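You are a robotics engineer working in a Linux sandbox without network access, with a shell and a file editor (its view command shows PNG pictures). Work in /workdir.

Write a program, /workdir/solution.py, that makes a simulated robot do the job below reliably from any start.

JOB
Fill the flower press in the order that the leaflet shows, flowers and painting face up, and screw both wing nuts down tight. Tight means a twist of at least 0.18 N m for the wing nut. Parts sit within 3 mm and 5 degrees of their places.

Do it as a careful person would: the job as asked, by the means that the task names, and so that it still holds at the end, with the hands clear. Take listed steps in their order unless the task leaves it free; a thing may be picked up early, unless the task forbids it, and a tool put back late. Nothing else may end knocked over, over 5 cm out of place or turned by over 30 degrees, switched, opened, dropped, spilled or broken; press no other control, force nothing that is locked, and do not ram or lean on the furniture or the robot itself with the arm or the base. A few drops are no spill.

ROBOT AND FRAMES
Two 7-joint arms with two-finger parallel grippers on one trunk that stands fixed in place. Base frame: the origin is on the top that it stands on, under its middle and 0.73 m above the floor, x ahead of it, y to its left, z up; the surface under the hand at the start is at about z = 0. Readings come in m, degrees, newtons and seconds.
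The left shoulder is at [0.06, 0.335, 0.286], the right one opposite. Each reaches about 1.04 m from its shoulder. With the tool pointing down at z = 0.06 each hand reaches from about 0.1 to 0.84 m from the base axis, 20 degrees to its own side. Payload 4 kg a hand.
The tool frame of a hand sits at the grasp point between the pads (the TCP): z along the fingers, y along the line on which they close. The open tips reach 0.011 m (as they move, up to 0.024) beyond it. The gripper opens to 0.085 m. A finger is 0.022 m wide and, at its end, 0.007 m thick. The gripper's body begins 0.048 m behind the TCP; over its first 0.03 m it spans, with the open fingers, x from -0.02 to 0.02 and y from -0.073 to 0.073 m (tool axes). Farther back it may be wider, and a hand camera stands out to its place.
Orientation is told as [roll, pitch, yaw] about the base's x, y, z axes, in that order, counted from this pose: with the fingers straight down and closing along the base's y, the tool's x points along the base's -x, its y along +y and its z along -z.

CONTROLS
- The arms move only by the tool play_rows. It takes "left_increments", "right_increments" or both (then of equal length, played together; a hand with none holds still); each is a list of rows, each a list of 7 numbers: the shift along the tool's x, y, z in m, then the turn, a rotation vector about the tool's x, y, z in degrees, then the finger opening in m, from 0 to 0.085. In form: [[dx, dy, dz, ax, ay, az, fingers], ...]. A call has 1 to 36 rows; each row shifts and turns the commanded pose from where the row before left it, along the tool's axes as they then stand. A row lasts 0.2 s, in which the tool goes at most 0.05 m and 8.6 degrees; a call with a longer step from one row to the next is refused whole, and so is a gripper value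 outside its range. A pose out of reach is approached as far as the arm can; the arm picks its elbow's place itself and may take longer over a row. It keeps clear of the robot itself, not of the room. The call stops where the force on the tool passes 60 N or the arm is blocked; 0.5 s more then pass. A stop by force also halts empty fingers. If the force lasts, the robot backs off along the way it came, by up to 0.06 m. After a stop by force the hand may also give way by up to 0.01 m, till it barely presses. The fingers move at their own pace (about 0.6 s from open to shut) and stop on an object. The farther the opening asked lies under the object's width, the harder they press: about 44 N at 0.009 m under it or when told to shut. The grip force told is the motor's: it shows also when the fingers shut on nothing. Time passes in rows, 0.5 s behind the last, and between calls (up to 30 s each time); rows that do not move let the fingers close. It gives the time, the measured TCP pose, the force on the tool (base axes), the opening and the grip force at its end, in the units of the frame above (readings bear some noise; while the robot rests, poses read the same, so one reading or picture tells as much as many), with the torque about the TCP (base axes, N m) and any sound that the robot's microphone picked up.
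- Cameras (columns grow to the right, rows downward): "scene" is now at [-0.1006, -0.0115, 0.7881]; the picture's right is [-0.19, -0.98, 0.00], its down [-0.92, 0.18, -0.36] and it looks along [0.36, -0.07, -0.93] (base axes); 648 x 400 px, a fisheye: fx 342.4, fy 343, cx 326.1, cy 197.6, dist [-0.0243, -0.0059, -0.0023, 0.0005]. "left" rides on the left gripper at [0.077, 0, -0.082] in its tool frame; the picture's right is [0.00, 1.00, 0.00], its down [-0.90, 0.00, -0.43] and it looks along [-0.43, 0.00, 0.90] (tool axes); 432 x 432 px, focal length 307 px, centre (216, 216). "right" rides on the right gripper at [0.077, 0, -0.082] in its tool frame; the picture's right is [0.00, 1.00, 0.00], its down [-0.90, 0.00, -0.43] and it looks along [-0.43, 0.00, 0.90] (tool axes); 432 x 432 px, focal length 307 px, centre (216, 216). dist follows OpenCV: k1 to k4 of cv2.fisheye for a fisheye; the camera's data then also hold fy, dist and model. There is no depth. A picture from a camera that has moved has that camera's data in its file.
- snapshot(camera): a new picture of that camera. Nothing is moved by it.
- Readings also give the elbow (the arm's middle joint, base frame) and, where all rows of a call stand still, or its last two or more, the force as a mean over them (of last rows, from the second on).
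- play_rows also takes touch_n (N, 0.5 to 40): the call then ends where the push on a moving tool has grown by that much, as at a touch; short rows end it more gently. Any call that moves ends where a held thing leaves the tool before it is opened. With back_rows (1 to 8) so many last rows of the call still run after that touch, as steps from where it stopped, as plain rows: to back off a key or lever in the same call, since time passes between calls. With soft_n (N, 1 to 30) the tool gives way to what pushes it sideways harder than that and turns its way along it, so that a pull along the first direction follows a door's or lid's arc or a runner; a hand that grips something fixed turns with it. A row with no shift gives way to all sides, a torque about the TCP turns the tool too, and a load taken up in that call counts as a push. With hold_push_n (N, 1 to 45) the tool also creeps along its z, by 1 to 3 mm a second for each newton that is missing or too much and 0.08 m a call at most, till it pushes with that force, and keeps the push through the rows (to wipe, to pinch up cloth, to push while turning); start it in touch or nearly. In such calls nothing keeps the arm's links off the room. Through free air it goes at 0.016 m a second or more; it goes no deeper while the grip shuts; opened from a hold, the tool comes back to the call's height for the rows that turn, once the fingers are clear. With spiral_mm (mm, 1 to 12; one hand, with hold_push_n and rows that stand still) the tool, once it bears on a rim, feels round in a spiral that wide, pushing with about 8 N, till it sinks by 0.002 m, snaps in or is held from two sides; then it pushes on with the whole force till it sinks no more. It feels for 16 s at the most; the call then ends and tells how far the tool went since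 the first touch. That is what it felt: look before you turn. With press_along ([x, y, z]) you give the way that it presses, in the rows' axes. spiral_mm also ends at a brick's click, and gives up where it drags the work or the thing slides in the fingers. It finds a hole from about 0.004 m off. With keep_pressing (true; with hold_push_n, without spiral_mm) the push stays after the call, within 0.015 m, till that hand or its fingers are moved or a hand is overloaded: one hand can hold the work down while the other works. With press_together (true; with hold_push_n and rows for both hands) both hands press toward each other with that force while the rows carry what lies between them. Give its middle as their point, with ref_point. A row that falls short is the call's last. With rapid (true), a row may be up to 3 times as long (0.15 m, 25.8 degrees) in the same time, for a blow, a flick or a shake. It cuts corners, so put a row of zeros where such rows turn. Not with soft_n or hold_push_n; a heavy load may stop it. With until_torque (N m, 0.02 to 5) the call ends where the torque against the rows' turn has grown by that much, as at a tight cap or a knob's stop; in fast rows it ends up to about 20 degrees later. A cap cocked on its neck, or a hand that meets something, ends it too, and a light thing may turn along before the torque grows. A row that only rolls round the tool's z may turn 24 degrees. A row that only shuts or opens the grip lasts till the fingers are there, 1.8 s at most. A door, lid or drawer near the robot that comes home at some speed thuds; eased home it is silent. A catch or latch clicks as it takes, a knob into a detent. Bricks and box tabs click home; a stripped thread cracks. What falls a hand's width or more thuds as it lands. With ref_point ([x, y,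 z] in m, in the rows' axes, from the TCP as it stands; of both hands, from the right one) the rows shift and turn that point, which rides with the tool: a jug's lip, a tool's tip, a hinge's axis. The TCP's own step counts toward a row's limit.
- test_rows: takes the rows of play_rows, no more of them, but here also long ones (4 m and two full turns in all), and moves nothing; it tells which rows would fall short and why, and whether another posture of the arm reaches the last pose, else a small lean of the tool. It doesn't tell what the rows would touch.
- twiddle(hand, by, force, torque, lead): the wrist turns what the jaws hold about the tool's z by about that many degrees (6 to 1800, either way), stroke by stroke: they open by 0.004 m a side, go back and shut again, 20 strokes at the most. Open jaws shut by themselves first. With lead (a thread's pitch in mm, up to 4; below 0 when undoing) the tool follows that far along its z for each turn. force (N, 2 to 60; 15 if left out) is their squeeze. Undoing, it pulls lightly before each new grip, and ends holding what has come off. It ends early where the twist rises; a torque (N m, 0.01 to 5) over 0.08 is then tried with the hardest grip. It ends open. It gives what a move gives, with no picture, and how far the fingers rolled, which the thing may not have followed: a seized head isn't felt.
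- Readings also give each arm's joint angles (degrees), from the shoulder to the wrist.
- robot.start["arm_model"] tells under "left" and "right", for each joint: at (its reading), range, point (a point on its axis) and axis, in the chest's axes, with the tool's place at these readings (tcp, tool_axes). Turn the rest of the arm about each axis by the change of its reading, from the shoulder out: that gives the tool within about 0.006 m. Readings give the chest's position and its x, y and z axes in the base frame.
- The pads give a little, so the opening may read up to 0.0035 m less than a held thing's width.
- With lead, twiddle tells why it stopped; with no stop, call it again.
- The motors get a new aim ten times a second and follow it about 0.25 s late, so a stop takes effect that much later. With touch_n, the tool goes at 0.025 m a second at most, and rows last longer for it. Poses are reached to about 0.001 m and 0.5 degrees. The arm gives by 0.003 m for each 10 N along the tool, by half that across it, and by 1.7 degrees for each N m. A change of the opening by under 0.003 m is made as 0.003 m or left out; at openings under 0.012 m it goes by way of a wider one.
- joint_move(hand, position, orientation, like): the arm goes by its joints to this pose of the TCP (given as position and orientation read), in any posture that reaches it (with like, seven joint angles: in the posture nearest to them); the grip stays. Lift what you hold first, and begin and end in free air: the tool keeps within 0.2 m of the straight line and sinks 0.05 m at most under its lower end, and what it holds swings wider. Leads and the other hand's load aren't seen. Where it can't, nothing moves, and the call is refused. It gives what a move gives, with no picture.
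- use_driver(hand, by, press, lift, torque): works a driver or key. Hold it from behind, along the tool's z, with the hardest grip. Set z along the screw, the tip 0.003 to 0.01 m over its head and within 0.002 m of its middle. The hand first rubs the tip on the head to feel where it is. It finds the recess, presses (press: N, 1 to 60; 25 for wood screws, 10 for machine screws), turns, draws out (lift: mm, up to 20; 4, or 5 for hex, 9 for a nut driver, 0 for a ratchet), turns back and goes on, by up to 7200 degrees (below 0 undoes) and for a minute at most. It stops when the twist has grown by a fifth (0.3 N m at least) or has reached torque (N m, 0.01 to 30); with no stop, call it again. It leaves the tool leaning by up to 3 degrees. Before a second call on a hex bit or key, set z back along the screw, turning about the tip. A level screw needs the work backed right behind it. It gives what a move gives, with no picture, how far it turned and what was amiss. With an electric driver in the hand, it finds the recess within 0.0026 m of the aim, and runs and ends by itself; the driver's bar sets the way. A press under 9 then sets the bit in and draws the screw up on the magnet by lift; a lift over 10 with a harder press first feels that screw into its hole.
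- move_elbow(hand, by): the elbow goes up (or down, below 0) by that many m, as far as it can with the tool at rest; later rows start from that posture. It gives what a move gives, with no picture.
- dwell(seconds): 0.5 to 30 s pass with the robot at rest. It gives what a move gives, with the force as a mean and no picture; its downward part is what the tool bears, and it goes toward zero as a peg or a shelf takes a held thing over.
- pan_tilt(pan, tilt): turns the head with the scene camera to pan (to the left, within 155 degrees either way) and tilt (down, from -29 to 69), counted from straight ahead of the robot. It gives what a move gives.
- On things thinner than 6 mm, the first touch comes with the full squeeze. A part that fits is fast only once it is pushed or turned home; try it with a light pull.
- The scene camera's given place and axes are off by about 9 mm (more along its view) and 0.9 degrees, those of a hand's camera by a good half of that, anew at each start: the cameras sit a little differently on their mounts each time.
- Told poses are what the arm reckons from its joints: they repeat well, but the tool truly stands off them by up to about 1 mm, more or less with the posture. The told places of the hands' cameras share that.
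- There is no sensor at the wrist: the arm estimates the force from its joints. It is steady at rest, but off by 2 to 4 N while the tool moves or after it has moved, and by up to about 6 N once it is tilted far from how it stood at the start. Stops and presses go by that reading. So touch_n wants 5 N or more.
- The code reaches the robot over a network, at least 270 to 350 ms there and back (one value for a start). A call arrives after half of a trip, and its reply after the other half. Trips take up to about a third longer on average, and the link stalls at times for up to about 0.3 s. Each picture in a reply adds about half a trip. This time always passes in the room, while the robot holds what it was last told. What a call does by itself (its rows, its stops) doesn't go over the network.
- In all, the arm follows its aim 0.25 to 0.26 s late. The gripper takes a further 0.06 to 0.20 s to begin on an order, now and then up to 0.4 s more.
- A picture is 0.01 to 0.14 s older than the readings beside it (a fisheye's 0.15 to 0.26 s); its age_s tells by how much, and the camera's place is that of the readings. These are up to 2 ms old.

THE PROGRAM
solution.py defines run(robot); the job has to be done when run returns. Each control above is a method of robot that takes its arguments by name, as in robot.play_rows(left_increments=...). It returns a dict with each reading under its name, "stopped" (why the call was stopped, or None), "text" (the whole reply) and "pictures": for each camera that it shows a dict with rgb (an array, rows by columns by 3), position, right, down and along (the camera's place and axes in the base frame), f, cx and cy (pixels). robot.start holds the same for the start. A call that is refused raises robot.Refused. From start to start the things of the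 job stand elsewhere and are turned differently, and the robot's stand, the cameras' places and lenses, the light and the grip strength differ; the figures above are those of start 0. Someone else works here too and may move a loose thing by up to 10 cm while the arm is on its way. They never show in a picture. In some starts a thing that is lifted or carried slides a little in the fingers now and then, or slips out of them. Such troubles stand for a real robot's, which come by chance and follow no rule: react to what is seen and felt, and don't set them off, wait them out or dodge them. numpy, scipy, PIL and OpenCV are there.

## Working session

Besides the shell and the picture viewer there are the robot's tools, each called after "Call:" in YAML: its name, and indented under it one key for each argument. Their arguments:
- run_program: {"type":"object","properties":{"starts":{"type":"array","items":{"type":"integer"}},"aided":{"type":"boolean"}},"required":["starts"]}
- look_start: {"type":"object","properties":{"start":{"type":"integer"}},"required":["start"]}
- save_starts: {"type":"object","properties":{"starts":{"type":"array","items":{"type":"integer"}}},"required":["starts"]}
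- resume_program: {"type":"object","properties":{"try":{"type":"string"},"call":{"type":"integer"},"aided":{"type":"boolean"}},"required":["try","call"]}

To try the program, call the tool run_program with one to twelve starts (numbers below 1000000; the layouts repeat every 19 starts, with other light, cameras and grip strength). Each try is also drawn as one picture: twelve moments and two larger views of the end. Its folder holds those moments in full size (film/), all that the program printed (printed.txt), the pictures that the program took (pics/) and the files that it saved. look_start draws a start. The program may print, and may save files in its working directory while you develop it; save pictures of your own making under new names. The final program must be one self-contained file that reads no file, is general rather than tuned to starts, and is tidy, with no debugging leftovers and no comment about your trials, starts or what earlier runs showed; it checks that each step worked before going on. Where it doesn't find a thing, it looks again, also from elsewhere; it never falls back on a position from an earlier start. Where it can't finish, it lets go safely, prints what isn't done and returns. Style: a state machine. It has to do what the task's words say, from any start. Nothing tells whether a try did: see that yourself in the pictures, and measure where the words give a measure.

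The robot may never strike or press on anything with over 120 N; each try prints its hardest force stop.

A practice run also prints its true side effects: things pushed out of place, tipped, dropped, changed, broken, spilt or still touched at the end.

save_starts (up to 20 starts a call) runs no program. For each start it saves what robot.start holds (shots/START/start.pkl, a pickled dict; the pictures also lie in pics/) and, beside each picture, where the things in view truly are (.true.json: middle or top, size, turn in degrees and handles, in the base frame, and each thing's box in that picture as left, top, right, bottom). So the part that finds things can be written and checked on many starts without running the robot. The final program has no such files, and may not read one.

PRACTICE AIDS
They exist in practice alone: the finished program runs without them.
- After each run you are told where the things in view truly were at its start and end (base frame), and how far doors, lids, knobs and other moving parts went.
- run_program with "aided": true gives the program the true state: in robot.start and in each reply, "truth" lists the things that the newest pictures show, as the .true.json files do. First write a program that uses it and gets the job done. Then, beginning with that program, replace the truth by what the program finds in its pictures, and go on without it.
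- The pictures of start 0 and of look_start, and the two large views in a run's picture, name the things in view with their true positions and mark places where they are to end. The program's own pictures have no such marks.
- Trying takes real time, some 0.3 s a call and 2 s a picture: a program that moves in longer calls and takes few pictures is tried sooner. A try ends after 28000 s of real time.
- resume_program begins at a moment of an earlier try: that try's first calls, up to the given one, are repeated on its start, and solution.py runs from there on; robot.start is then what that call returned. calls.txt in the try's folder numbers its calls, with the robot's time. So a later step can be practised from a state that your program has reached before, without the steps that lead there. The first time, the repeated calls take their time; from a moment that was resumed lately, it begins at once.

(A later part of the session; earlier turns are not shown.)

```bash
cd /workdir; cat src/c_find.py; cat src/a_head.py
```

```text
# ---------------------------------------------------------------- finding parts

WORK_AREA = ((0.02, 0.62), (-0.82, 0.92))
CELL, FINE_CELL = 0.0025, 0.0007
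ALL_FLOORS = (0.0, 0.011, 0.02, 0.032, 0.044, 0.055, 0.067)


def patch_scores(layers, size):
    """How well a patch of this size stands out on all four sides, at each cell.

    The layers are likeness, likeness weighted by brightness, and being in view.
    """
    length, width = (2 * int(round(side / CELL / 2 - 0.7)) + 1 for side in size[:2])
    mean = lambda window: cv2.blur(layers, window, borderType=cv2.BORDER_CONSTANT)
    inside = mean((length, width))
    in_view = np.maximum(inside[..., 2], 1e-3)
    level = np.maximum(inside[..., 1], 1e-3) / in_view
    contrasts = []
    for strip, away, axis in ((mean((length, 2)), width // 2 + 3, 0), (mean((2, width)), length // 2 + 3, 1)):
        for outside in (np.roll(strip, -away, axis), np.roll(strip, away - 1, axis)):
            contrast = 1 - outside[..., 1] / np.maximum(outside[..., 2], 1e-3) / level
            contrasts.append(np.where(outside[..., 2] > 0.3, contrast, 0.3))
    contrast = (np.min(contrasts, 0) + np.mean(contrasts, 0)) / 2
    return inside[..., 0] / np.sqrt(in_view) * contrast * (in_view > 0.55)


def candidates(view, kind, height, blinds=(), least=0.25):
    """Level poses at which a patch of this kind's tint and size stands out, best first."""
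    points = grid(*(np.arange(*span, CELL) for span in WORK_AREA), height)
    seen = view.sees(points, blinds)
    colours = view.colours(points)
    member = likeness(colours, kind.tint) * seen
    rows, columns = np.nonzero(cv2.blur(member, (9, 9)) > 0.5)
    if not len(rows):
        return []
    layers = np.dstack([member, member * np.exp(2 * colours[..., 2]), seen]).astype(np.float32)
    middle = np.array([columns.min() + columns.max(), rows.min() + rows.max()]) / 2
    side = int(np.hypot(np.ptp(columns), np.ptp(rows))) + 50
    found = []
    for yaw in range(0, 180, 5):
        axes = turn(yaw)[:2, :2]
        to_grid = np.c_[axes, middle - axes @ [side / 2, side / 2]]
        score = patch_scores(cv2.warpAffine(layers, to_grid, (side, side),
                                            flags=cv2.INTER_LINEAR | cv2.WARP_INVERSE_MAP), kind.size)
        for row, column in np.argwhere((score > least) & (score == cv2.dilate(score, np.ones((15, 15))))):
            x, y = points[0, 0, :2] + CELL * (to_grid @ [column, row, 1])
            found.append((score[row, column], x, y, yaw))
    best = []
    for _, x, y, yaw in sorted(found, reverse=True):
        if not any(slab(other, kind.size, 0.012).covers((x, y)) for other in best):
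            best.append(shift(x, y, height) @ turn(yaw))
    return best


def painted_share(view, frame, kind, xs, ys, blinds=()):
    """The share of a patch of the face that lacks the kind's tint; nan where it is out of view."""
    points = apply(frame, grid(np.linspace(*xs, 24), np.linspace(*ys, 12)))
    seen = view.sees(points, blinds)
    if seen.mean() < 0.4:
        return np.nan
    return 1 - likeness(view.colours(points), kind.tint, 0.15)[seen].mean()


def head_first(view, frame, kind):
    """The frame with x towards the head of the picture on the face, or None if none shows."""
    ways = (frame, frame @ turn(180))
    shares = [painted_share(view, way, kind, *kind.mark) for way in ways]
    return ways[int(np.argmax(shares))] if abs(shares[0] - shares[1]) > 0.12 else None


def along_wings(view, frame):
    """A nut's frame with y along its wings, and how clearly their crests stand out."""
    yaws = np.arange(-90, 90, 3)
    crest = np.array([[aside, side * r, z] for aside in (0, -0.003, 0.003)
                      for r, z in WING_CREST for side in (-1, 1)])
    on, *beside = np.split(view.colours(np.array([apply(frame @ turn(yaw), crest) for yaw in yaws])), 3, axis=1)
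    contrast = np.min([np.tanh(np.linalg.norm((on - off) * [3, 3, 1.5], axis=2)) for off in beside], 0)
    steel = likeness(on, STEEL, 0.17) - sum(likeness(off, STEEL, 0.17) for off in beside) / 4
    score = (contrast + steel).mean(1) / 2
    score = sum(weight * np.roll(score, by) for by, weight in enumerate((1, 2, 3, 2, 1), -2)) / 9
    return frame @ turn(yaws[score.argmax()]), score.max()


def has_edges(kind, fit):
    """Whether the edges of this kind of part were found where the fit has them."""
    if kind in RINGS:
        return fit.shows("rim", 8, 0.8 if kind is WASHER else 0.6) and fit.shows("bore", 12, 0.6)
    details = ("bolt+", "bolt-") if kind is BASE else ("hole+", "hole-")
    shown = [fit.shows(label, 6, 0.45) for label in details if fit.support(label)[0] >= 6]
    return (fit.shows("", 50, 0.7) and fit.shows("side", 25, 0.6) and fit.shows("end", 6, 0.6)
            and any(shown) and (all(shown) or kind is BASE))


def shows_held(kind, fit):
    """Whether enough of a part in the fingers was found to tell how it sits."""
    if kind in RINGS:
        return fit.shows("", 24, 0.55) and fit.shows("rim", 6, 0.4)
    return fit.shows("", 40, 0.65) and (fit.shows("hole", 12, 0.45) or fit.shows("end", 6, 0.6))


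def shows_press(fit):
    return fit.shows("", 50, 0.65) and sum(fit.shows(label, 15) for label in ("side", "bolt+", "bolt-")) > 1


def has_colours(kind, view, frame, blinds=()):
    """Whether the face at this frame has this kind's tint, and as much paint as it should."""
    if kind in RINGS:
        face = circle_edge((0, 0, 0), (kind.bore + kind.size[0] / 2) / 2, FACE_EDGE, "").point
        red, blue, light = np.median(view.colours(apply(frame, face)[None])[0], 0)
        grey, mirrors_the_hand = 0.06 < red < 0.45 and -0.14 < blue < 0.3, light < -0.55
        return grey or mirrors_the_hand or not has_fallen(kind, frame)
    length, width = 0.45 * kind.size[0], 0.42 * kind.size[1]
    painted = painted_share(view, frame, kind, (-length, length), (-width, width), blinds)
    return (0.08 < painted < 0.55) if kind is TOP else painted < (0.25 if kind is PAD else 0.5)


def usual_floor(kind):
    """The height of what a loose part of this kind is laid out on."""
    return PEG_HEIGHT if kind in RINGS else REST_HEIGHT if kind in SHEETS else 0.0


def has_fallen(kind, part):
    return abs(part[2, 3] - kind.size[2] - usual_floor(kind)) > 0.004 or slope(part) > 3


def measure_part(views, kind, guess, blinds=()):
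    """The fit of a loose part that lies near guess, level if that fits, or None."""
    attempts, reaches = (play(0.01, 0.004, 0.3, 5), play(0.015, 0.015, 10, 6)), (9, 6, 3.5, 2.5, 2)
    if kind in RINGS:
        height = 0.006 if has_fallen(kind, guess) else 0.0004
        attempts, reaches = (play(0.003, height, 0.3, 0.3), play(0.003, 0.006, 10, 0.3)), (5, 3, 2, 2)
    for slack in attempts:
        fit = fit_outline(views, part_model(kind), guess, slack, reaches, blinds)
        if (has_edges(kind, fit) and has_colours(kind, views[0], fit.frame, blinds)
                and -0.008 < fit.frame[2, 3] - kind.size[2] < 0.075):
            if kind is NUT:
                fit.frame, clearness = along_wings(views[0], fit.frame)
                return fit if clearness > 0.45 else None
            return fit
    return None


def triangulate(views, kind, frame, blinds=()):
    """The fit of a part that the first view shows at this frame, though at no sure height, or None."""
    eye, fits = views[0].eye, []
    for height in np.arange(0, 0.072, 0.005) + kind.size[2]:
        place = eye + (frame[:3, 3] - eye) * (height - eye[2]) / (frame[2, 3] - eye[2])
        fit = measure_part(views, kind, pose(frame[:3, :3], place), blinds)
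        fits += [fit] if fit else []
    return max(fits, key=lambda fit: fit.support()[1] - slope(fit.frame) / 50, default=None)


def lies_on_press(view, kind, place, press):
    """Whether a layer or washer is seen at its place on the press."""
    if kind is WASHER:
        model, edge = part_model(kind), "rim"
    else:
        model, edge = lambda eye: Outline.join(slab_outline(kind, eye)), "side"
    fit = fit_outline([view], model, place, play(0.001, 0.0004, 0.15, 0.7), (4, 2.5, 2), bolt_boxes(press))
    return (fit.shows(edge, 12, 0.5) and apart(fit.frame, place) < 0.004
            and (kind is WASHER or has_colours(kind, view, fit.frame)))


def measure_board(views, guesses):
    """The level frame of the top board on the press, near one of these guesses, or None."""
    fits = [fit_outline(views, board_outline, guess, play(0.005, 0.001, 0.3, 3)) for guess in guesses]
    fits = [fit for fit in fits if fit.shows("side", 14, 0.7) and fit.shows("", 14, 0.7)]
    return levelled(max(fits, key=lambda fit: np.prod(fit.support())).frame) if fits else None


def measure_nut(views, guess):
    """The x, y of a nut that sits on a bolt near guess, or None. Opposite views cancel each other's error."""
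    places = []
    for view in views:
        fits = [fit_outline([view], part_model(NUT), guess, play(0.003, 0.0002, 0.3, 0.3), (6, 4, 2.5, 2),
                            start=guess @ shift(x, y)) for x, y in itertools.product((-0.003, 0, 0.003), repeat=2)]
        fit = max(fits, key=lambda fit: fit.support()[1])
        if fit.shows("rim", 10, 0.6) and fit.shows("bore", 10, 0.6):
            places.append(fit.frame[:2, 3])
    return np.mean(places, 0) if places else None


def measure_bolt(views, foot, stack):
    """The frame of the foot of a bare bolt that stands near this one, or None."""
    def model(eye):
        face = circle_edge((0, 0, BOLT_LENGTH), BOLT_RADIUS - BOLT_CHAMFER, FACE_EDGE, "face")
        return Outline.join([face, *bolt_outline(0, stack + 0.006, eye)[:3]])

    fits = [fit_outline(views, model, foot, play(0.002, 0.0015, 0.05, 0.05), (2.5, 2, 2), start=foot @ shift(x, y))
            for x, y in itertools.product(np.linspace(-0.003, 0.003, 7), (-0.001, 0, 0.001))]
    fit = max(fits, key=lambda fit: fit.support("face")[1] + fit.support()[1])
    return fit.frame if fit.shows("", 25, 0.5) else None


def ring_candidates(view, kind, height, blinds=()):
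    """Level poses at which the picture has edges like this kind of ring's two circles, best first."""
    rays = unit((grid((0, view.image.shape[1]), (0, view.image.shape[0]))[..., :2].reshape(4, 2) - view.centre)
                / view.focal @ view.camera[:3, :2].T + view.camera[:3, 2])
    corners = view.eye[:2] + rays[:, :2] * ((height - view.eye[2]) / np.minimum(rays[:, 2:], -0.6))
    points = grid(*(np.arange(low, high, FINE_CELL) for low, high in zip(corners.min(0), corners.max(0))), height)
    colours = cv2.GaussianBlur(view.colours(points) * np.float32([2, 2, 1]), (0, 0), 0.7)
    along_y, along_x = np.gradient(colours, axis=(0, 1))
    strength = (along_x ** 2 + along_y ** 2).sum(-1) + 0.03 ** 2
    seen = view.sees(points, blinds)
    edges = (along_x ** 2 - along_y ** 2, 2 * along_x * along_y)
    offsets = grid(*[np.arange(-20, 21) * FINE_CELL] * 2)
    radii, angles = np.linalg.norm(offsets, axis=-1), 2 * np.arctan2(offsets[..., 1], offsets[..., 0])
    circles = [np.exp(-((radii - radius) / FINE_CELL) ** 2) for radius in (kind.bore, kind.size[0] / 2)]
    weights = 0.3 * circles[0] / circles[0].sum() + 0.7 * circles[1] / circles[1].sum()
    score = sum(cv2.filter2D(edge.sum(-1) / strength * seen, -1, weights * wave(angles))
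                for edge, wave in zip(edges, (np.cos, np.sin)))
    peaks = (score > 0.42) & (score == cv2.dilate(score, np.ones((15, 15))))
    return [shift(*point) for point in points[peaks][np.argsort(-score[peaks])[:4]]]


def spot_parts(view, kind, blinds=(), floors=None):
    """Fits of the loose parts of this kind in the view, on floors of these heights or the usual one."""
    search = ring_candidates if kind in RINGS else candidates
    guesses = [guess for floor in floors or [usual_floor(kind)]
               for guess in search(view, kind, floor + kind.size[2], blinds)]
    fits = []
    for guess in guesses:
        fit = None if any(apart(guess, other.frame) < 0.012 for other in fits) else measure_part(
            [view], kind, guess, blinds)
        if fit and all(apart(fit.frame, other.frame) > 0.02 for other in fits):
            fits.append(fit)
    return fits


def spot_press(view, top, stack, bare, blinds=()):
    """The base's frame under a stack of this height with this kind of part on top, or None."""
    for guess in candidates(view, top, BASE.size[2] + stack, blinds):
        if top is TOP:
            board = measure_board([view], [guess])
            if board is not None:
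                return raised(board, -stack)
        else:
            fit = fit_outline([view], press_model(stack, bare), raised(guess, -stack), play(0.01, 0.002, 0.3, 5))
            if shows_press(fit):
                return fit.frame
    return None


def table_room(views, press):
    """Gives a function that tells how far some points keep from whatever isn't bare table or behind this box."""
    points = grid(*(np.arange(*span, CELL) for span in WORK_AREA))
    shown = np.array([view.sees(points, [press]) for view in views])
    green = np.array([likeness(view.colours(points), (0, 0)) > 0.5 for view in views])
    bare = (shown & green).any(0) | (~shown.any(0) & np.any([view.sees(points) for view in views], 0))
    without_specks = cv2.morphologyEx(bare.astype(np.uint8), cv2.MORPH_CLOSE, np.ones((4, 4)))
    distances = CELL * cv2.distanceTransform(without_specks, cv2.DIST_L2, 3)

    def room(places):
        columns, rows = np.round((places[:, :2] - points[0, 0, :2]) / CELL).astype(int).T
        return distances[rows.clip(0, len(distances) - 1), columns.clip(0, distances.shape[1] - 1)].min()
    return room


def likely_places(view, kind, blinds=()):
    """Rough poses of this kind of part in a picture from afar, the likeliest first."""
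    places = candidates(view, kind, usual_floor(kind) + kind.size[2], blinds, least=0.3 if kind in BLOTTERS else 0.5)
    if kind in (TOP, BASE, PAD):
        painted = lambda place: painted_share(view, place, kind, (-0.04, 0.04), (-0.018, 0.018)) > 0.1
        places = [place for place in places if painted(place) == (kind is TOP)]
    return places[:4]
"""Fill the flower press in the leaflet's order and screw both wing nuts tight.

Parts are found by colour and size, then measured by fitting their outlines to the
hand cameras' pictures. Poses are 4x4 matrices in the base frame; lengths are in m.
A flat part's frame lies in the middle of its top face, x along it, z up.
"""
import copy
import itertools
from contextlib import suppress
from dataclasses import dataclass

import cv2
import numpy as np
from scipy.optimize import least_squares, linear_sum_assignment
from scipy.spatial.transform import Rotation


# ---------------------------------------------------------------- the kit

@dataclass(frozen=True)
class Kind:
    name: str
    size: tuple             # length, width, height of the face
    tint: tuple             # log(red/green), log(blue/green), each less the table's
    mark: tuple = ()        # x and y span of a patch that has more paint than its opposite
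    rounding: float = 0.0   # of its edges; a rounded board is measured by its silhouette
    feet: float = 0.0       # how far the silhouette ends above the table
    bore: float = 0.0043    # the radius of its holes


WOOD, STEEL = (0.50, -0.30), (0.27, 0.04)
BLOTTER = (0.150, 0.050, 0.003)
BLOOM = ((0.022, 0.040), (-0.012, 0.012))
DAISY = Kind("daisy blotter", BLOTTER, (0.04, 0.25), BLOOM)
FERN = Kind("fern blotter", BLOTTER, (0.50, 0.13), ((-0.032, -0.018), (0.008, 0.015)))
PANSY = Kind("pansy blotter", BLOTTER, (0.31, -0.38), BLOOM)
POPPY = Kind("poppy blotter", BLOTTER, (0.06, -0.18), BLOOM)
PAD = Kind("corrugated pad", (0.150, 0.050, 0.004), WOOD)
TOP = Kind("top board", (0.164, 0.056, 0.011), WOOD, ((-0.035, 0.035), (-0.0215, -0.0185)))
BASE = Kind("press base", (0.1644, 0.0565, 0.016), WOOD, rounding=0.001, feet=0.0035)
BLOCK = Kind("peg block", (0.1044, 0.0403, 0.011), WOOD)
WASHER = Kind("washer", (0.023, 0.023, 0.002), STEEL, bore=0.0035)
NUT = Kind("wing nut", (0.0138, 0.033, 0.008), STEEL, bore=0.00375)     # its hub, and its wings along y
BLOTTERS = (DAISY, FERN, PANSY, POPPY)
SHEETS = (*BLOTTERS, PAD)
RINGS = (WASHER, NUT)

HOLE_X = 0.062
BOLT_RADIUS, BOLT_CHAMFER, BOLT_LENGTH = 0.003, 0.00085, 0.051
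THREAD_PITCH = 0.001
NUT_SEAT = 0.0555           # the height of a nut's hub over the base when the thread takes it
REST_HEIGHT = 0.016         # the sheets lie this high on their drying rests
PEG_HEIGHT = 0.021          # and the washers and nuts on their pegs
BOLTS = (-HOLE_X, HOLE_X)
WING_CREST = ((0.008, 0.0055), (0.0095, 0.0085), (0.011, 0.0097), (0.0125, 0.01), (0.014, 0.0093))


# ---------------------------------------------------------------- poses

UP = np.array([0.0, 0.0, 1.0])


def pose(rotation=np.eye(3), position=(0, 0, 0)):
    matrix = np.eye(4)
    matrix[:3, :3], matrix[:3, 3] = rotation, position
    return matrix


def shift(x=0.0, y=0.0, z=0.0):
    return pose(position=(x, y, z))


def turn(yaw=0.0, pitch=0.0, roll=0.0):
    return pose(Rotation.from_euler("xyz", [roll, pitch, yaw], degrees=True).as_matrix())


def nudged(frame, step):
    """The frame after a small shift and rotation vector (radians) in its own axes."""
    return frame @ pose(cv2.Rodrigues(np.array(step[3:6], float))[0], step[:3])


def step_between(start, end):
    relative = inverse(start) @ end
    return np.r_[relative[:3, 3], Rotation.from_matrix(relative[:3, :3]).as_rotvec()]


def inverse(frame):
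    return pose(frame[:3, :3].T, -frame[:3, :3].T @ frame[:3, 3])


def apply(frame, points):
    return np.asarray(points, float) @ frame[:3, :3].T + frame[:3, 3]


def unit(vectors):
    return vectors / (np.linalg.norm(vectors, axis=-1, keepdims=True) + 1e-12)


def heading(frame):
    return np.degrees(np.arctan2(frame[1, 0], frame[0, 0]))


def slope(frame):
    return np.degrees(np.arccos(min(1.0, abs(frame[2, 2]))))


def levelled(frame):
    return shift(*frame[:3, 3]) @ turn(heading(frame))


def raised(frame, by):
    return shift(z=by) @ frame


def upright_at(place, frame):
    """The level frame that is turned like this one and stands at that x, y."""
    return shift(*place[:2], frame[2, 3]) @ turn(heading(frame))


def at_height(frame, height):
    return raised(frame, height - frame[2, 3])


def same_way(frame, other):
    """The frame, turned half round if its x then points more like the other's."""
    return frame if frame[:3, 0] @ other[:3, 0] > 0 else frame @ turn(180)


def apart(first, second):
    """Level distance between two frames."""
    return np.linalg.norm(first[:2, 3] - second[:2, 3])


def grid(xs, ys, z=0.0):
    x, y = np.meshgrid(xs, ys)
    return np.dstack([x, y, np.full_like(x, z, dtype=float)])


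def face_points(size, z=0.0):
    """Points all over a flat part's face, in its frame."""
    return grid(np.linspace(-0.5, 0.5, 21) * size[0], np.linspace(-0.5, 0.5, 8) * size[1], z).reshape(-1, 3)


@dataclass
class Box:
    frame: np.ndarray
    low: tuple
    high: tuple

    def corners(self):
        return apply(self.frame, list(itertools.product(*zip(self.low, self.high))))

    def covers(self, place):
        """Whether this x, y lies within the box, seen from above."""
        local = apply(inverse(self.frame), [*place[:2], self.frame[2, 3]])[:2]
        return bool(np.all((local > self.low[:2]) & (local < self.high[:2])))

    def distance(self, points):
        local = apply(inverse(self.frame), points)
        return np.linalg.norm(local - np.clip(local, self.low, self.high), axis=-1).min()

    def hides(self, points, eye):
        to_box = inverse(self.frame)
        start = apply(to_box, points)
        way = apply(to_box, eye) - start + 1e-12
        first, second = (self.low - start) / way, (self.high - start) / way
        enter, leave = np.minimum(first, second).max(-1), np.maximum(first, second).min(-1)
        return (enter < leave) & (leave > 0) & (enter < 1)


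def slab(frame, size, margin=0.0):
    """The box that a flat part fills, with a margin round its sides."""
    x, y = size[0] / 2 + margin, size[1] / 2 + margin
    return Box(frame, (-x, -y, -size[2]), (x, y, 0.0))


# ---------------------------------------------------------------- the gripper

TOOL_DOWN = pose(np.diag([-1.0, 1.0, -1.0]))
CAMERA_IN_TOOL = pose(Rotation.from_euler("ZXY", [90, -25.48, 0], degrees=True).as_matrix(),
                      (0.077, 0.0, -0.0815))
FINGER_HALF_WIDTH = 0.011
WIDE_OPEN = 0.085


def tip_reach(opening):
    """How far the fingertips stand beyond the TCP."""
    return np.interp(opening, [0.0, 0.015, 0.03, 0.04, 0.05, 0.06, 0.072, 0.085],
                     [0.0239, 0.0242, 0.0235, 0.0225, 0.0211, 0.0188, 0.0155, 0.0109])


def finger_boxes(tool, opening):
    """Generous boxes round the pads, the finger links and the gripper's body."""
    tip, inner = tip_reach(opening), opening / 2
    boxes = [Box(tool, (-0.022, -0.075, -0.09), (0.022, 0.075, -0.046))]
    for side in (tool, tool @ turn(180)):
        boxes += [Box(side, (-0.0125, inner - 0.0008, -0.05), (0.0125, inner + 0.010, tip + 0.001)),
                  Box(side, (-0.015, inner, -0.05), (0.015, inner + 0.019, tip - 0.014)),
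                  Box(side, (-0.021, inner - 0.003, -0.06), (0.021, inner + 0.04, tip - 0.038))]
    return boxes


def hand_boxes(tool, opening):
    """The fingers, the gripper's body, the camera and the wrist."""
    return finger_boxes(tool, opening) + [Box(tool, (0.0, -0.025, -0.115), (0.1, 0.025, -0.068)),
                                          Box(tool, (-0.045, -0.045, -0.3), (0.045, 0.045, -0.085))]
```

```bash
cd /workdir; cat src/d_arm.py; cat src/e_plan.py
```

```text
# ---------------------------------------------------------------- the arms

SHOULDER = np.array([0.06, 0.335, 0.286])
MAST = np.array([-0.1, 0.0])
UPPER_ARM, WRIST_TO_TCP = 0.42, 0.3095
NEAREST, FARTHEST = 0.257, 0.712    # of the wrist from the shoulder
LEAST_TWIST, MOST_TWIST = -32, 380
HAND_CORNERS = ((0.085, -0.03, -0.09), (0.085, 0.03, -0.09), (0, -0.045, -0.09), (0, 0.045, -0.09), (-0.04, 0, -0.09))
COLUMN_ROOM = 0.071                 # that those need from the axis of the column under a shoulder
USUAL_POSTURE = np.array([-45, 15, 0, 98, 0, 67, 140])
MOST_ROWS = 36
TOUCH = 6.0                         # N


class Trouble(Exception):
    """A step didn't work out; the state machine decides how to go on."""


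class Lost(Trouble):
    """The part in work is neither in the fingers nor, it seems, in its place."""


class PressMoved(Trouble):
    def __init__(self):
        super().__init__("the press isn't where it was")


class Cramped(Trouble):
    """The hands have no room to work on the press where it stands."""


def nearest_turn(angle, other):
    """The angle, give or take full turns, that is nearest to the other."""
    return other + (angle - other + 180) % 360 - 180


def column_room(points):
    """How near these points come to the column under either shoulder."""
    points = np.atleast_2d(points)
    return np.hypot(points[:, 0] - SHOULDER[0], np.abs(points[:, 1]) - SHOULDER[1]).min()


def tool_at(x, y, z, yaw, pitch=0.0, roll=0.0):
    return shift(x, y, z) @ turn(yaw, pitch, roll) @ TOOL_DOWN


class Arm:
    """One arm with its gripper and camera. It keeps track of the commanded pose, aim."""

    def __init__(self, robot, name):
        self.robot, self.name, self.side = robot, name, 1 if name == "left" else -1
        self.shoulder = SHOULDER * [1, self.side, 1]
        self.reply = robot.start
        self.aim = self.measured()
        self.opening = WIDE_OPEN
        self.holding = False
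        self.mount = np.zeros(7)
        self.table = None
        self.view = None
        self.parked = False
        self.parking = self.twisted(0.33, 0.62 * self.side, 0.26, 40)

    def reading(self, name):
        return self.reply[f"{self.name}_{name}"]

    def measured(self):
        return tool_at(*self.reading("position"), *self.reading("orientation")[::-1])

    def look(self):
        """Takes a picture at rest. Its camera data tell the tool's pose best, so aim follows them."""
        picture = self.robot.snapshot(camera=self.name)["pictures"][self.name]
        self.view = View(picture, self.mount, self.reading("grip_width"), self.table)
        self.aim = self.view.tool
        return self.view

    # -- reach

    def wrist(self, tool):
        return tool[:3, 3] - WRIST_TO_TCP * tool[:3, 2] - self.shoulder

    def bearing(self, tool):
        x, y, _ = self.wrist(tool)
        return np.degrees(np.arctan2(y, x))

    def twist(self, tool):
        """The tool's yaw against the arm's bearing, within the span of the last joint."""
        return (self.side * (heading(tool @ TOOL_DOWN) - self.bearing(tool)) + 48) % 360 - 48

    def twisted(self, x, y, z, twist, pitch=0.0):
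        """The tool pose at this place that has about this twist."""
        bearing = self.bearing(tool_at(x, y, z, 0))
        return tool_at(x, y, z, bearing + self.side * twist, pitch)

    def strain(self, tool, twist=None):
        """0 for an easy pose, more towards the joints' limits or a shoulder's column, infinite beyond."""
        stretch = np.linalg.norm(self.wrist(tool))
        twist, most_twist = (self.twist(tool), 296) if twist is None else (twist, MOST_TWIST)
        room = column_room(apply(tool, HAND_CORNERS))
        if not (NEAREST < stretch < FARTHEST and LEAST_TWIST < twist < most_twist and room > COLUMN_ROOM
                and np.linalg.norm(self.wrist(tool) - UPPER_ARM * UP) > 0.35):
            return np.inf
        return (max(0, NEAREST + 0.025 - stretch, stretch - FARTHEST + 0.06) / 0.025
                + max(0, 10 - twist, twist - most_twist + 21) / 25 + max(0, COLUMN_ROOM + 0.015 - room) / 0.012)

    def coordinates(self, tool, twist):
        roll, pitch, _ = Rotation.from_matrix((tool @ TOOL_DOWN)[:3, :3]).as_euler("xyz", degrees=True)
        return np.r_[tool[:3, 3], self.bearing(tool) + self.side * twist, pitch, roll]

    def kept_clear(self, tool):
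        """The pose, shifted till the elbow needn't fold too far and the hand keeps off the columns."""
        wrist = self.wrist(tool)
        room = max(0, (NEAREST - 0.002) ** 2 - wrist[2] ** 2, 0.365 ** 2 - (wrist[2] - UPPER_ARM) ** 2)
        tool = shift(*unit(wrist[:2]) * max(0, np.sqrt(room) - np.linalg.norm(wrist[:2]))) @ tool
        away = unit(tool[:2, 3] - SHOULDER[:2] * [1, np.sign(tool[1, 3])])
        return shift(*away * max(0, COLUMN_ROOM + 0.008 - column_room(apply(tool, HAND_CORNERS)))) @ tool

    def path(self, goals, pace, start=None):
        """Tool poses through the goals, one for each row, pace m apart at most."""
        poses = [self.aim if start is None else start]
        twist = self.twist(poses[0])
        if start is None:
            twist = nearest_turn(twist, 180 - self.reading("joint angles")[6])
        for goal in goals:
            first, near = self.coordinates(poses[-1], twist), nearest_turn(self.twist(goal), twist)
            twist = near if abs(near - twist) < 50 and LEAST_TWIST - 8 < near < MOST_TWIST else self.twist(goal)
            last = self.coordinates(goal, twist)
            change = last - first
            count = int(max(np.linalg.norm(change[:3]) / pace, np.abs(change[3:]).sum() / 8.2)) + 1
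            way = [self.kept_clear(tool_at(*(first + change * i / count))) for i in range(1, count)]
            for tool in (*way, goal):
                before, step = poses[-1], step_between(poses[-1], tool)
                parts = int(np.linalg.norm(step[:3]) / (1.3 * pace)) + 1
                poses += [nudged(before, step * i / parts) for i in range(1, parts)] + [tool]
        return poses

    def rows(self, poses):
        steps = [step_between(start, end) for start, end in zip(poses, poses[1:])]
        return [[*step[:3].tolist(), *np.degrees(step[3:]).tolist(), self.opening] for step in steps]

    def reaches(self, goals):
        """Asks the robot whether the arm gets through these poses from where it is."""
        for _ in range(2):
            poses = self.path(goals, 0.03)
            poses = poses[:-1:len(poses) // (MOST_ROWS - 1) + 1] + poses[-1:]
            text = self.robot.test_rows(**{f"{self.name}_increments": self.rows(poses)})["text"]
            if "robot's body" not in text or not self.raise_elbow():
                break
        return "fall short" not in text

    # -- moving

    def play(self, poses, **options):
        """Plays the rows through these poses. Gives why the arm stopped early, or None."""
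        self.parked = False
        for first in range(0, len(poses) - 1, MOST_ROWS):
            part = poses[first:first + MOST_ROWS + 1]
            self.reply = self.robot.play_rows(**{f"{self.name}_increments": self.rows(part)}, **options)
            self.aim, stopped = part[-1], self.reply["stopped"]
            if stopped or not self.is_at(self.aim):
                self.aim = self.measured()
            if self.holding and not self.grips():
                self.holding = False
                raise Lost("the part has slipped out of the fingers")
            if stopped:
                return stopped
        return None

    def is_at(self, tool):
        off = step_between(tool, self.measured())
        return np.linalg.norm(off[:3]) < 0.0025 and np.linalg.norm(off[3:]) < np.radians(1.3)

    def go(self, *goals, pace=0.035):
        """Moves through free air and comes to rest at the last goal."""
        for ahead in (goals, goals[-1:], goals[-1:]):
            stopped = self.play(self.path(ahead, pace) + [goals[-1]] * 2)
            if stopped:
                raise Trouble(stopped)
            if self.is_at(goals[-1]):
                return
            if "robot's body" in self.reply["text"]:
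                self.raise_elbow()
        raise Trouble(f"the {self.name} arm doesn't reach its goal")

    def travel(self, goal, height):
        """Rises to this height, crosses over and sinks to the goal."""
        way = [at_height(self.aim, height)] if self.aim[2, 3] < height - 0.005 else []
        if goal[2, 3] < height - 0.005:
            way.append(at_height(goal, height))
        self.go(*way, goal)

    def rise(self, height):
        """Goes up into free air, as far as it can."""
        above = at_height(self.aim, max(self.aim[2, 3], height))
        self.play(self.path([self.kept_clear(above)], 0.035))

    def hop(self, goal):
        """Makes a correction too small for the arm to follow, by way of a little lift."""
        self.play([self.aim, raised(goal, 0.005), raised(goal, 0.005), goal, goal, goal])

    def feel(self, goal, pace=0.005):
        """Moves slowly towards the goal; tells whether something was touched on the way."""
        return self.play(self.path([goal], pace) + [goal], touch_n=TOUCH) is not None

    def roll(self, angle, push):
        """Turns clockwise while it pushes down with this force; gives the torque against the turn."""
        count = int(np.ceil(abs(angle) / 20))
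        rows = [[0, 0, 0, 0, 0, angle / count, self.opening] for _ in range(count)]
        rows += [[0, 0, 0, 0, 0, 0, self.opening]] * (2 if count else 4)
        self.reply = self.robot.play_rows(**{f"{self.name}_increments": rows}, hold_push_n=push)
        self.aim = self.measured()
        if self.reply["stopped"]:
            raise Trouble(self.reply["stopped"])
        return self.reading("moment")[2]

    def raise_elbow(self):
        """Raises an elbow that has swung aside, as it does when the hand rolls; tells whether it had."""
        swung = abs(self.reading("joint angles")[2]) > 20
        if swung:
            self.reply = self.robot.move_elbow(hand=self.name, by=0.1)
        return swung

    def set_fingers(self, opening):
        self.holding = self.holding and opening <= self.opening
        self.opening = float(np.clip(opening, 0, WIDE_OPEN))
        self.play([self.aim] * 3)

    def grips(self):
        return (self.reading("finger_force") > 4
                and self.reading("grip_width") > self.opening + 0.0007)

    def park(self):
        """Takes the hand out of the way and the arm back to its usual posture."""
        if self.parked:
            return
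        self.rise(0.15)
        self.play(self.path([self.parking], 0.035))
        if (apart(self.aim, self.parking) > 0.02
                or np.abs(self.reading("joint angles") - USUAL_POSTURE).max() > 60):
            with suppress(self.robot.Refused):
                self.reply = self.robot.joint_move(hand=self.name, position=self.parking[:3, 3].tolist(),
                                                   orientation=[0, 0, heading(self.parking @ TOOL_DOWN)],
                                                   like=USUAL_POSTURE.tolist())
                self.aim = self.measured()
        if apart(self.aim, self.parking) > 0.1:
            raise Trouble(f"the {self.name} arm can't get out of the way")
        self.parked = True



# ---------------------------------------------------------------- planning

CARRY_HEIGHT = 0.105        # of a carried part's underside
WING_OPENING, OVER_WINGS = 0.034, 0.013
BOLT_ROOM = 0.16            # that a hand needs between a bolt and a shoulder's column
EASY_AREA, EASY_HEADING = ((0.33, -0.15), (0.41, 0.15)), 130
STOP_HEIGHT = 0.038         # of the fingertips that keep the press from turning
PITCHES = (-24, -16, -8, 0, 8, 16, 22, 28)
LEANS = ((-20, 0), (-32, 0), (-20, -25), (-20, 25), (0, -35), (0, 35), (35, 0), (50, 0))    # pitch, roll
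HAND_SWEEP = ((0.026, 0.0), (0.034, 0.02), (0.04, 0.04), (0.056, 0.06), (0.07, 0.078), (0.103, 0.092),
              (0.103, 0.12), (0.103, 0.15), (0.065, 0.19), (0.065, 0.24), (0.065, 0.3))     # radius, height


@dataclass
class Grip:
    arm: Arm
    hold: np.ndarray        # the tool's pose in the part's frame
    target: np.ndarray      # the part's place, in the frame of the press
    cost: float

    @property
    def bolt(self):
        return self.target[0, 3]


@dataclass
class Turning:
    arm: Arm
    end: float              # the tool's yaw at the end of each stroke
    span: float             # how far it can roll back from there
    stroke: float = 0.0     # how far the wings stand from there
    way_out: tuple = ()     # the other hand's way back from its stand as a stop
    tight: bool = False


def easy_place(press):
    """The nearest frame of the press at which one hand can well hold it while the other turns a nut."""
    x, y = np.clip(press[:2, 3], *EASY_AREA)
    return shift(x, y, press[2, 3]) @ turn(heading(press) + (EASY_HEADING - heading(press) + 90) % 180 - 90)


def slides(press, wanted, room):
    """Ways over the bare table, as frames of the base, that end at or near the wanted frame; the best first."""
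    outline = np.vstack([face_points(BASE.size), face_points((0.03, BASE.size[1] + 0.036))])
    direct = np.r_[(wanted - press)[:2, 3], nearest_turn(heading(wanted) - heading(press), 0)]
    steps, offered = np.linspace(-0.09, 0.09, 13), np.zeros((1, 3))
    offsets = itertools.product(steps, steps, range(-45, 46, 15))
    for offset in sorted(offsets, key=lambda offset: np.linalg.norm(np.divide(offset, (0.05, 0.05, 30)))):
        move = direct + offset
        way = [shift(x, y) @ press @ turn(yaw) for x, y, yaw in np.linspace(0, move, 11)]
        if (not (np.abs(offered - move) < (0.02, 0.02, 14)).all(1).any()
                and all(room(apply(frame, outline)) > 0.008 for frame in way[::-1])):
            offered = np.vstack([offered, move])
            yield way


def over_nut(nut, yaw, clearance):
    """The upright tool pose with the shut fingertips this far above a nut's hub."""
    return tool_at(*nut[:2, 3], nut[2, 3] + clearance + tip_reach(0), yaw)


def sweeps(arm, nut, obstacles):
    """The ways for this arm to turn a nut, each with its cost and tool poses from a stroke's middle to both ends."""
    bearing = arm.bearing(over_nut(nut, 0, 0))
    for span, middle in itertools.product((195, 165, 135), range(75, 315, 10)):
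        backs = span * np.array([0.5, 0.25, 0, 0.25, 0.5, 0.75, 1])
        end = bearing + arm.side * middle - span / 2
        tools = [over_nut(nut, end + back, 0.002) for back in backs]
        cost = max(arm.strain(tool, middle + arm.side * (back - span / 2)) + crowding(tool, WING_OPENING, obstacles)
                   for tool, back in zip(tools, backs))
        if np.isfinite(cost):
            yield cost + abs(middle - 150) / 100 + (195 - span) / 15, Turning(arm, end, span), tools


def swept_by_hand(nut):
    """Points round the room that a hand takes up while it turns this nut."""
    return np.vstack([circle_edge(nut[:3, 3] + height * UP, radius, FACE_EDGE, "").point
                      for radius, height in HAND_SWEEP])


def stop_poses(arm, board, bolt, obstacles):
    """Leaning poses at which the shut fingers stand where the press would swing, with their costs."""
    far_end = board @ turn(0 if bolt > 0 else 180) @ shift(-0.07)
    press = apply(far_end, [[x, TOP.size[1] / 2, z] for x in np.arange(-0.012, 0.1, 0.004)
                            for z in np.arange(-0.018, 0.001, 0.002)])
    for yaw, lean in itertools.product(range(0, 360, 20), LEANS):
        tools = (tool_at(*apply(far_end, [0, aside, 0])[:2], STOP_HEIGHT, yaw, *lean) @ shift(z=-tip_reach(0))
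                 for aside in np.arange(0.036, 0.056, 0.002))
        tool = next((tool for tool in tools if min(box.distance(press) for box in finger_boxes(tool, 0))), None)
        if tool is not None and np.isfinite(arm.strain(tool)):
            room = clearance(tool, 0, obstacles)
            if room > 0.008 and hand_boxes(tool, 0)[-2].corners()[:, 2].min() > STOP_HEIGHT:
                yield arm.strain(tool) + 0.02 / room + 2 * tool[:2, 2] @ [0, arm.side], tool


def stops(arm, board, bolt, leaflet):
    """Ways for this arm to go and stand as a stop for the press, with their costs; the best first."""
    base = at_height(board, BASE.size[2])
    far_nut = circle_edge((-bolt, 0, BOLT_LENGTH + 0.008), NUT.size[1] / 2, FACE_EDGE, "").point
    obstacles = np.vstack([leaflet, swept_by_hand(base @ shift(bolt, 0, NUT_SEAT)), apply(base, far_nut)])
    for cost, tool in sorted(stop_poses(arm, board, bolt, obstacles), key=lambda option: option[0]):
        way = [raised(tool, 0.03) @ shift(z=-0.08), raised(tool, 0.03), tool]
        if all(clearance(each, 0, obstacles) > 0.005 for each in arm.path(way, 0.03, arm.parking)):
            yield cost, way


def holds_on(kind, part):
    """Tool poses, in the part's frame, for taking the part across its width, with what each costs.

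    The fingers reach as far down as there is room, so that the part stays in them if it slides.
    """
    width, thickness = kind.size[1:]
    fallen = has_fallen(kind, part)
    room = 0.0 if fallen else {TOP: -0.001, BASE: -0.009, NUT: 0.002}.get(kind, 0.0085)
    pitches = (0,) if fallen and kind is WASHER else PITCHES if kind in (*SHEETS, TOP) else PITCHES[3:]
    alongs = (0, -0.025, 0.025, -0.045, 0.045) if kind is TOP or (fallen and kind in SHEETS) else (0,)
    for along, yaw, pitch in itertools.product(alongs, range(0, 360, 30 if kind is WASHER else 180), pitches):
        corner = FINGER_HALF_WIDTH * np.sin(np.radians(abs(pitch)))
        aside = min(0.0004 * pitch, 0.006) if kind is WASHER else 0.0      # it sits near the pads' lower corners
        tips = turn(yaw) @ tool_at(along - aside, 0, corner - thickness - room, 0, pitch)
        yield (abs(pitch - (0 if fallen else 6)) / (30 if pitch > 0 and not fallen else 18) + 45 * abs(along),
               tips @ shift(z=-tip_reach(width)))


def tips_below(kind, hold):
    """How far the fingertips stand out below a part that is held like this."""
    corners = [[x, side * kind.size[1] / 2, tip_reach(kind.size[1])]
               for x in (-FINGER_HALF_WIDTH, FINGER_HALF_WIDTH) for side in (-1, 1)]
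    return max(0.0, -kind.size[2] - apply(hold, corners)[:, 2].min())


def side_looks(grip, kind, placed, press, model):
    """Tool poses, one to either side of the press, at which the camera sees past the held part."""
    arm, looks = grip.arm, []
    along = levelled(placed @ grip.hold @ TOOL_DOWN)[:3, :3]

    def merit(part):
        view = arm.view.moved_to(part @ grip.hold, kind.size[1])
        outline = model(apply(inverse(press), view.eye))
        seen = view.sees(apply(press, outline.point), [slab(part, kind.size, 0.003)], border=12)
        bolts = [seen[outline.label == label].mean() for label in ("bolt+", "bolt-") if label in outline.label]
        return min(bolts) + seen.mean() - 0.15 * arm.strain(view.tool) - 6 * part[2, 3]

    for side in (1, -1):
        parts = [at_height(shift(*along @ [back, side * aside, 0]) @ placed, height + kind.size[2])
                 for back in np.arange(-0.03, 0.08, 0.015) for aside in (0.07, 0.085, 0.1)
                 for height in (CARRY_HEIGHT, CARRY_HEIGHT + 0.025)]
        parts = [part for part in parts if np.isfinite(arm.strain(part @ grip.hold))
                 and column_room(apply(part, face_points(kind.size))) > COLUMN_ROOM]
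        best = [part @ grip.hold for part in sorted(parts, key=merit, reverse=True)[:12:3]]
        looks += itertools.islice((tool for tool in best if arm.reaches([tool])), 1)
    return sorted(looks, key=lambda look: apart(look, arm.aim))


def camera_over(tool, place):
    """The tool pose, shifted level till its camera stands over this x, y."""
    return shift(*(place[:2] - (tool @ CAMERA_IN_TOOL)[:2, 3])) @ tool


def over_part(arm, kind, part, hold):
    """The tool pose for a last look at a part before it is taken."""
    tool = part @ hold
    tool = at_height(tool, max(tool[2, 3] + (0.075 if kind in RINGS else 0.09), 0.115))
    return arm.kept_clear(camera_over(tool, part[:3, 3]) if kind in RINGS else tool)


def bolt_looks(arm, tool, tip):
    """Pairs of poses, turned like the tool, that show a bolt's tip from opposite sides, with their costs."""
    def cost(look):
        view = arm.view.moved_to(look, arm.opening)
        ring = Box(look, (-0.018, -0.017, -0.005), (0.018, 0.017, 0.03))
        return arm.strain(look) if view.sees(tip[None], [ring], border=25)[0] else np.inf

    for yaw, away in itertools.product(range(0, 180, 30), (0.055, 0.04)):
        aside = levelled(tool)[:3, :3] @ apply(turn(yaw), [0, away, 0])
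        pair = [arm.kept_clear(camera_over(tool, tip + side * aside)) for side in (1, -1)]
        askew = np.linalg.norm(np.mean([(look @ CAMERA_IN_TOOL)[:2, 3] for look in pair], 0) - tip[:2])
        yield (sum(map(cost, pair)) / 4 + 60 * askew - 20 * apart(*pair) + min(yaw, 180 - yaw) / 300,
               sorted(pair, key=lambda look: apart(look, arm.aim)))


def clearance(tool, opening, obstacles):
    return min(box.distance(obstacles) for box in hand_boxes(tool, opening))


def crowding(tool, opening, obstacles):
    """0 where the hand keeps well clear of these points, more the nearer it comes."""
    return 3 * max(0.0, 1 - clearance(tool, opening, obstacles) / 0.015)


def vantages(arm, place, distance):
    """Tool poses from which the camera looks down on this place, with what each costs."""
    for twist, pitch in itertools.product(range(0, 281, 20), (0, 12, 24)):
        tool = arm.twisted(*place[:2], 0, twist, pitch)
        camera = tool @ CAMERA_IN_TOOL
        eye = place - distance * camera[:3, :3] @ unit(np.array([0, -0.15, 1]))
        tool = shift(*(eye - camera[:3, 3])) @ tool
        turning = abs(arm.twist(tool) - arm.twist(arm.aim))
        yield arm.strain(tool) + turning / 300 + (24 - pitch) / 100, tool
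```

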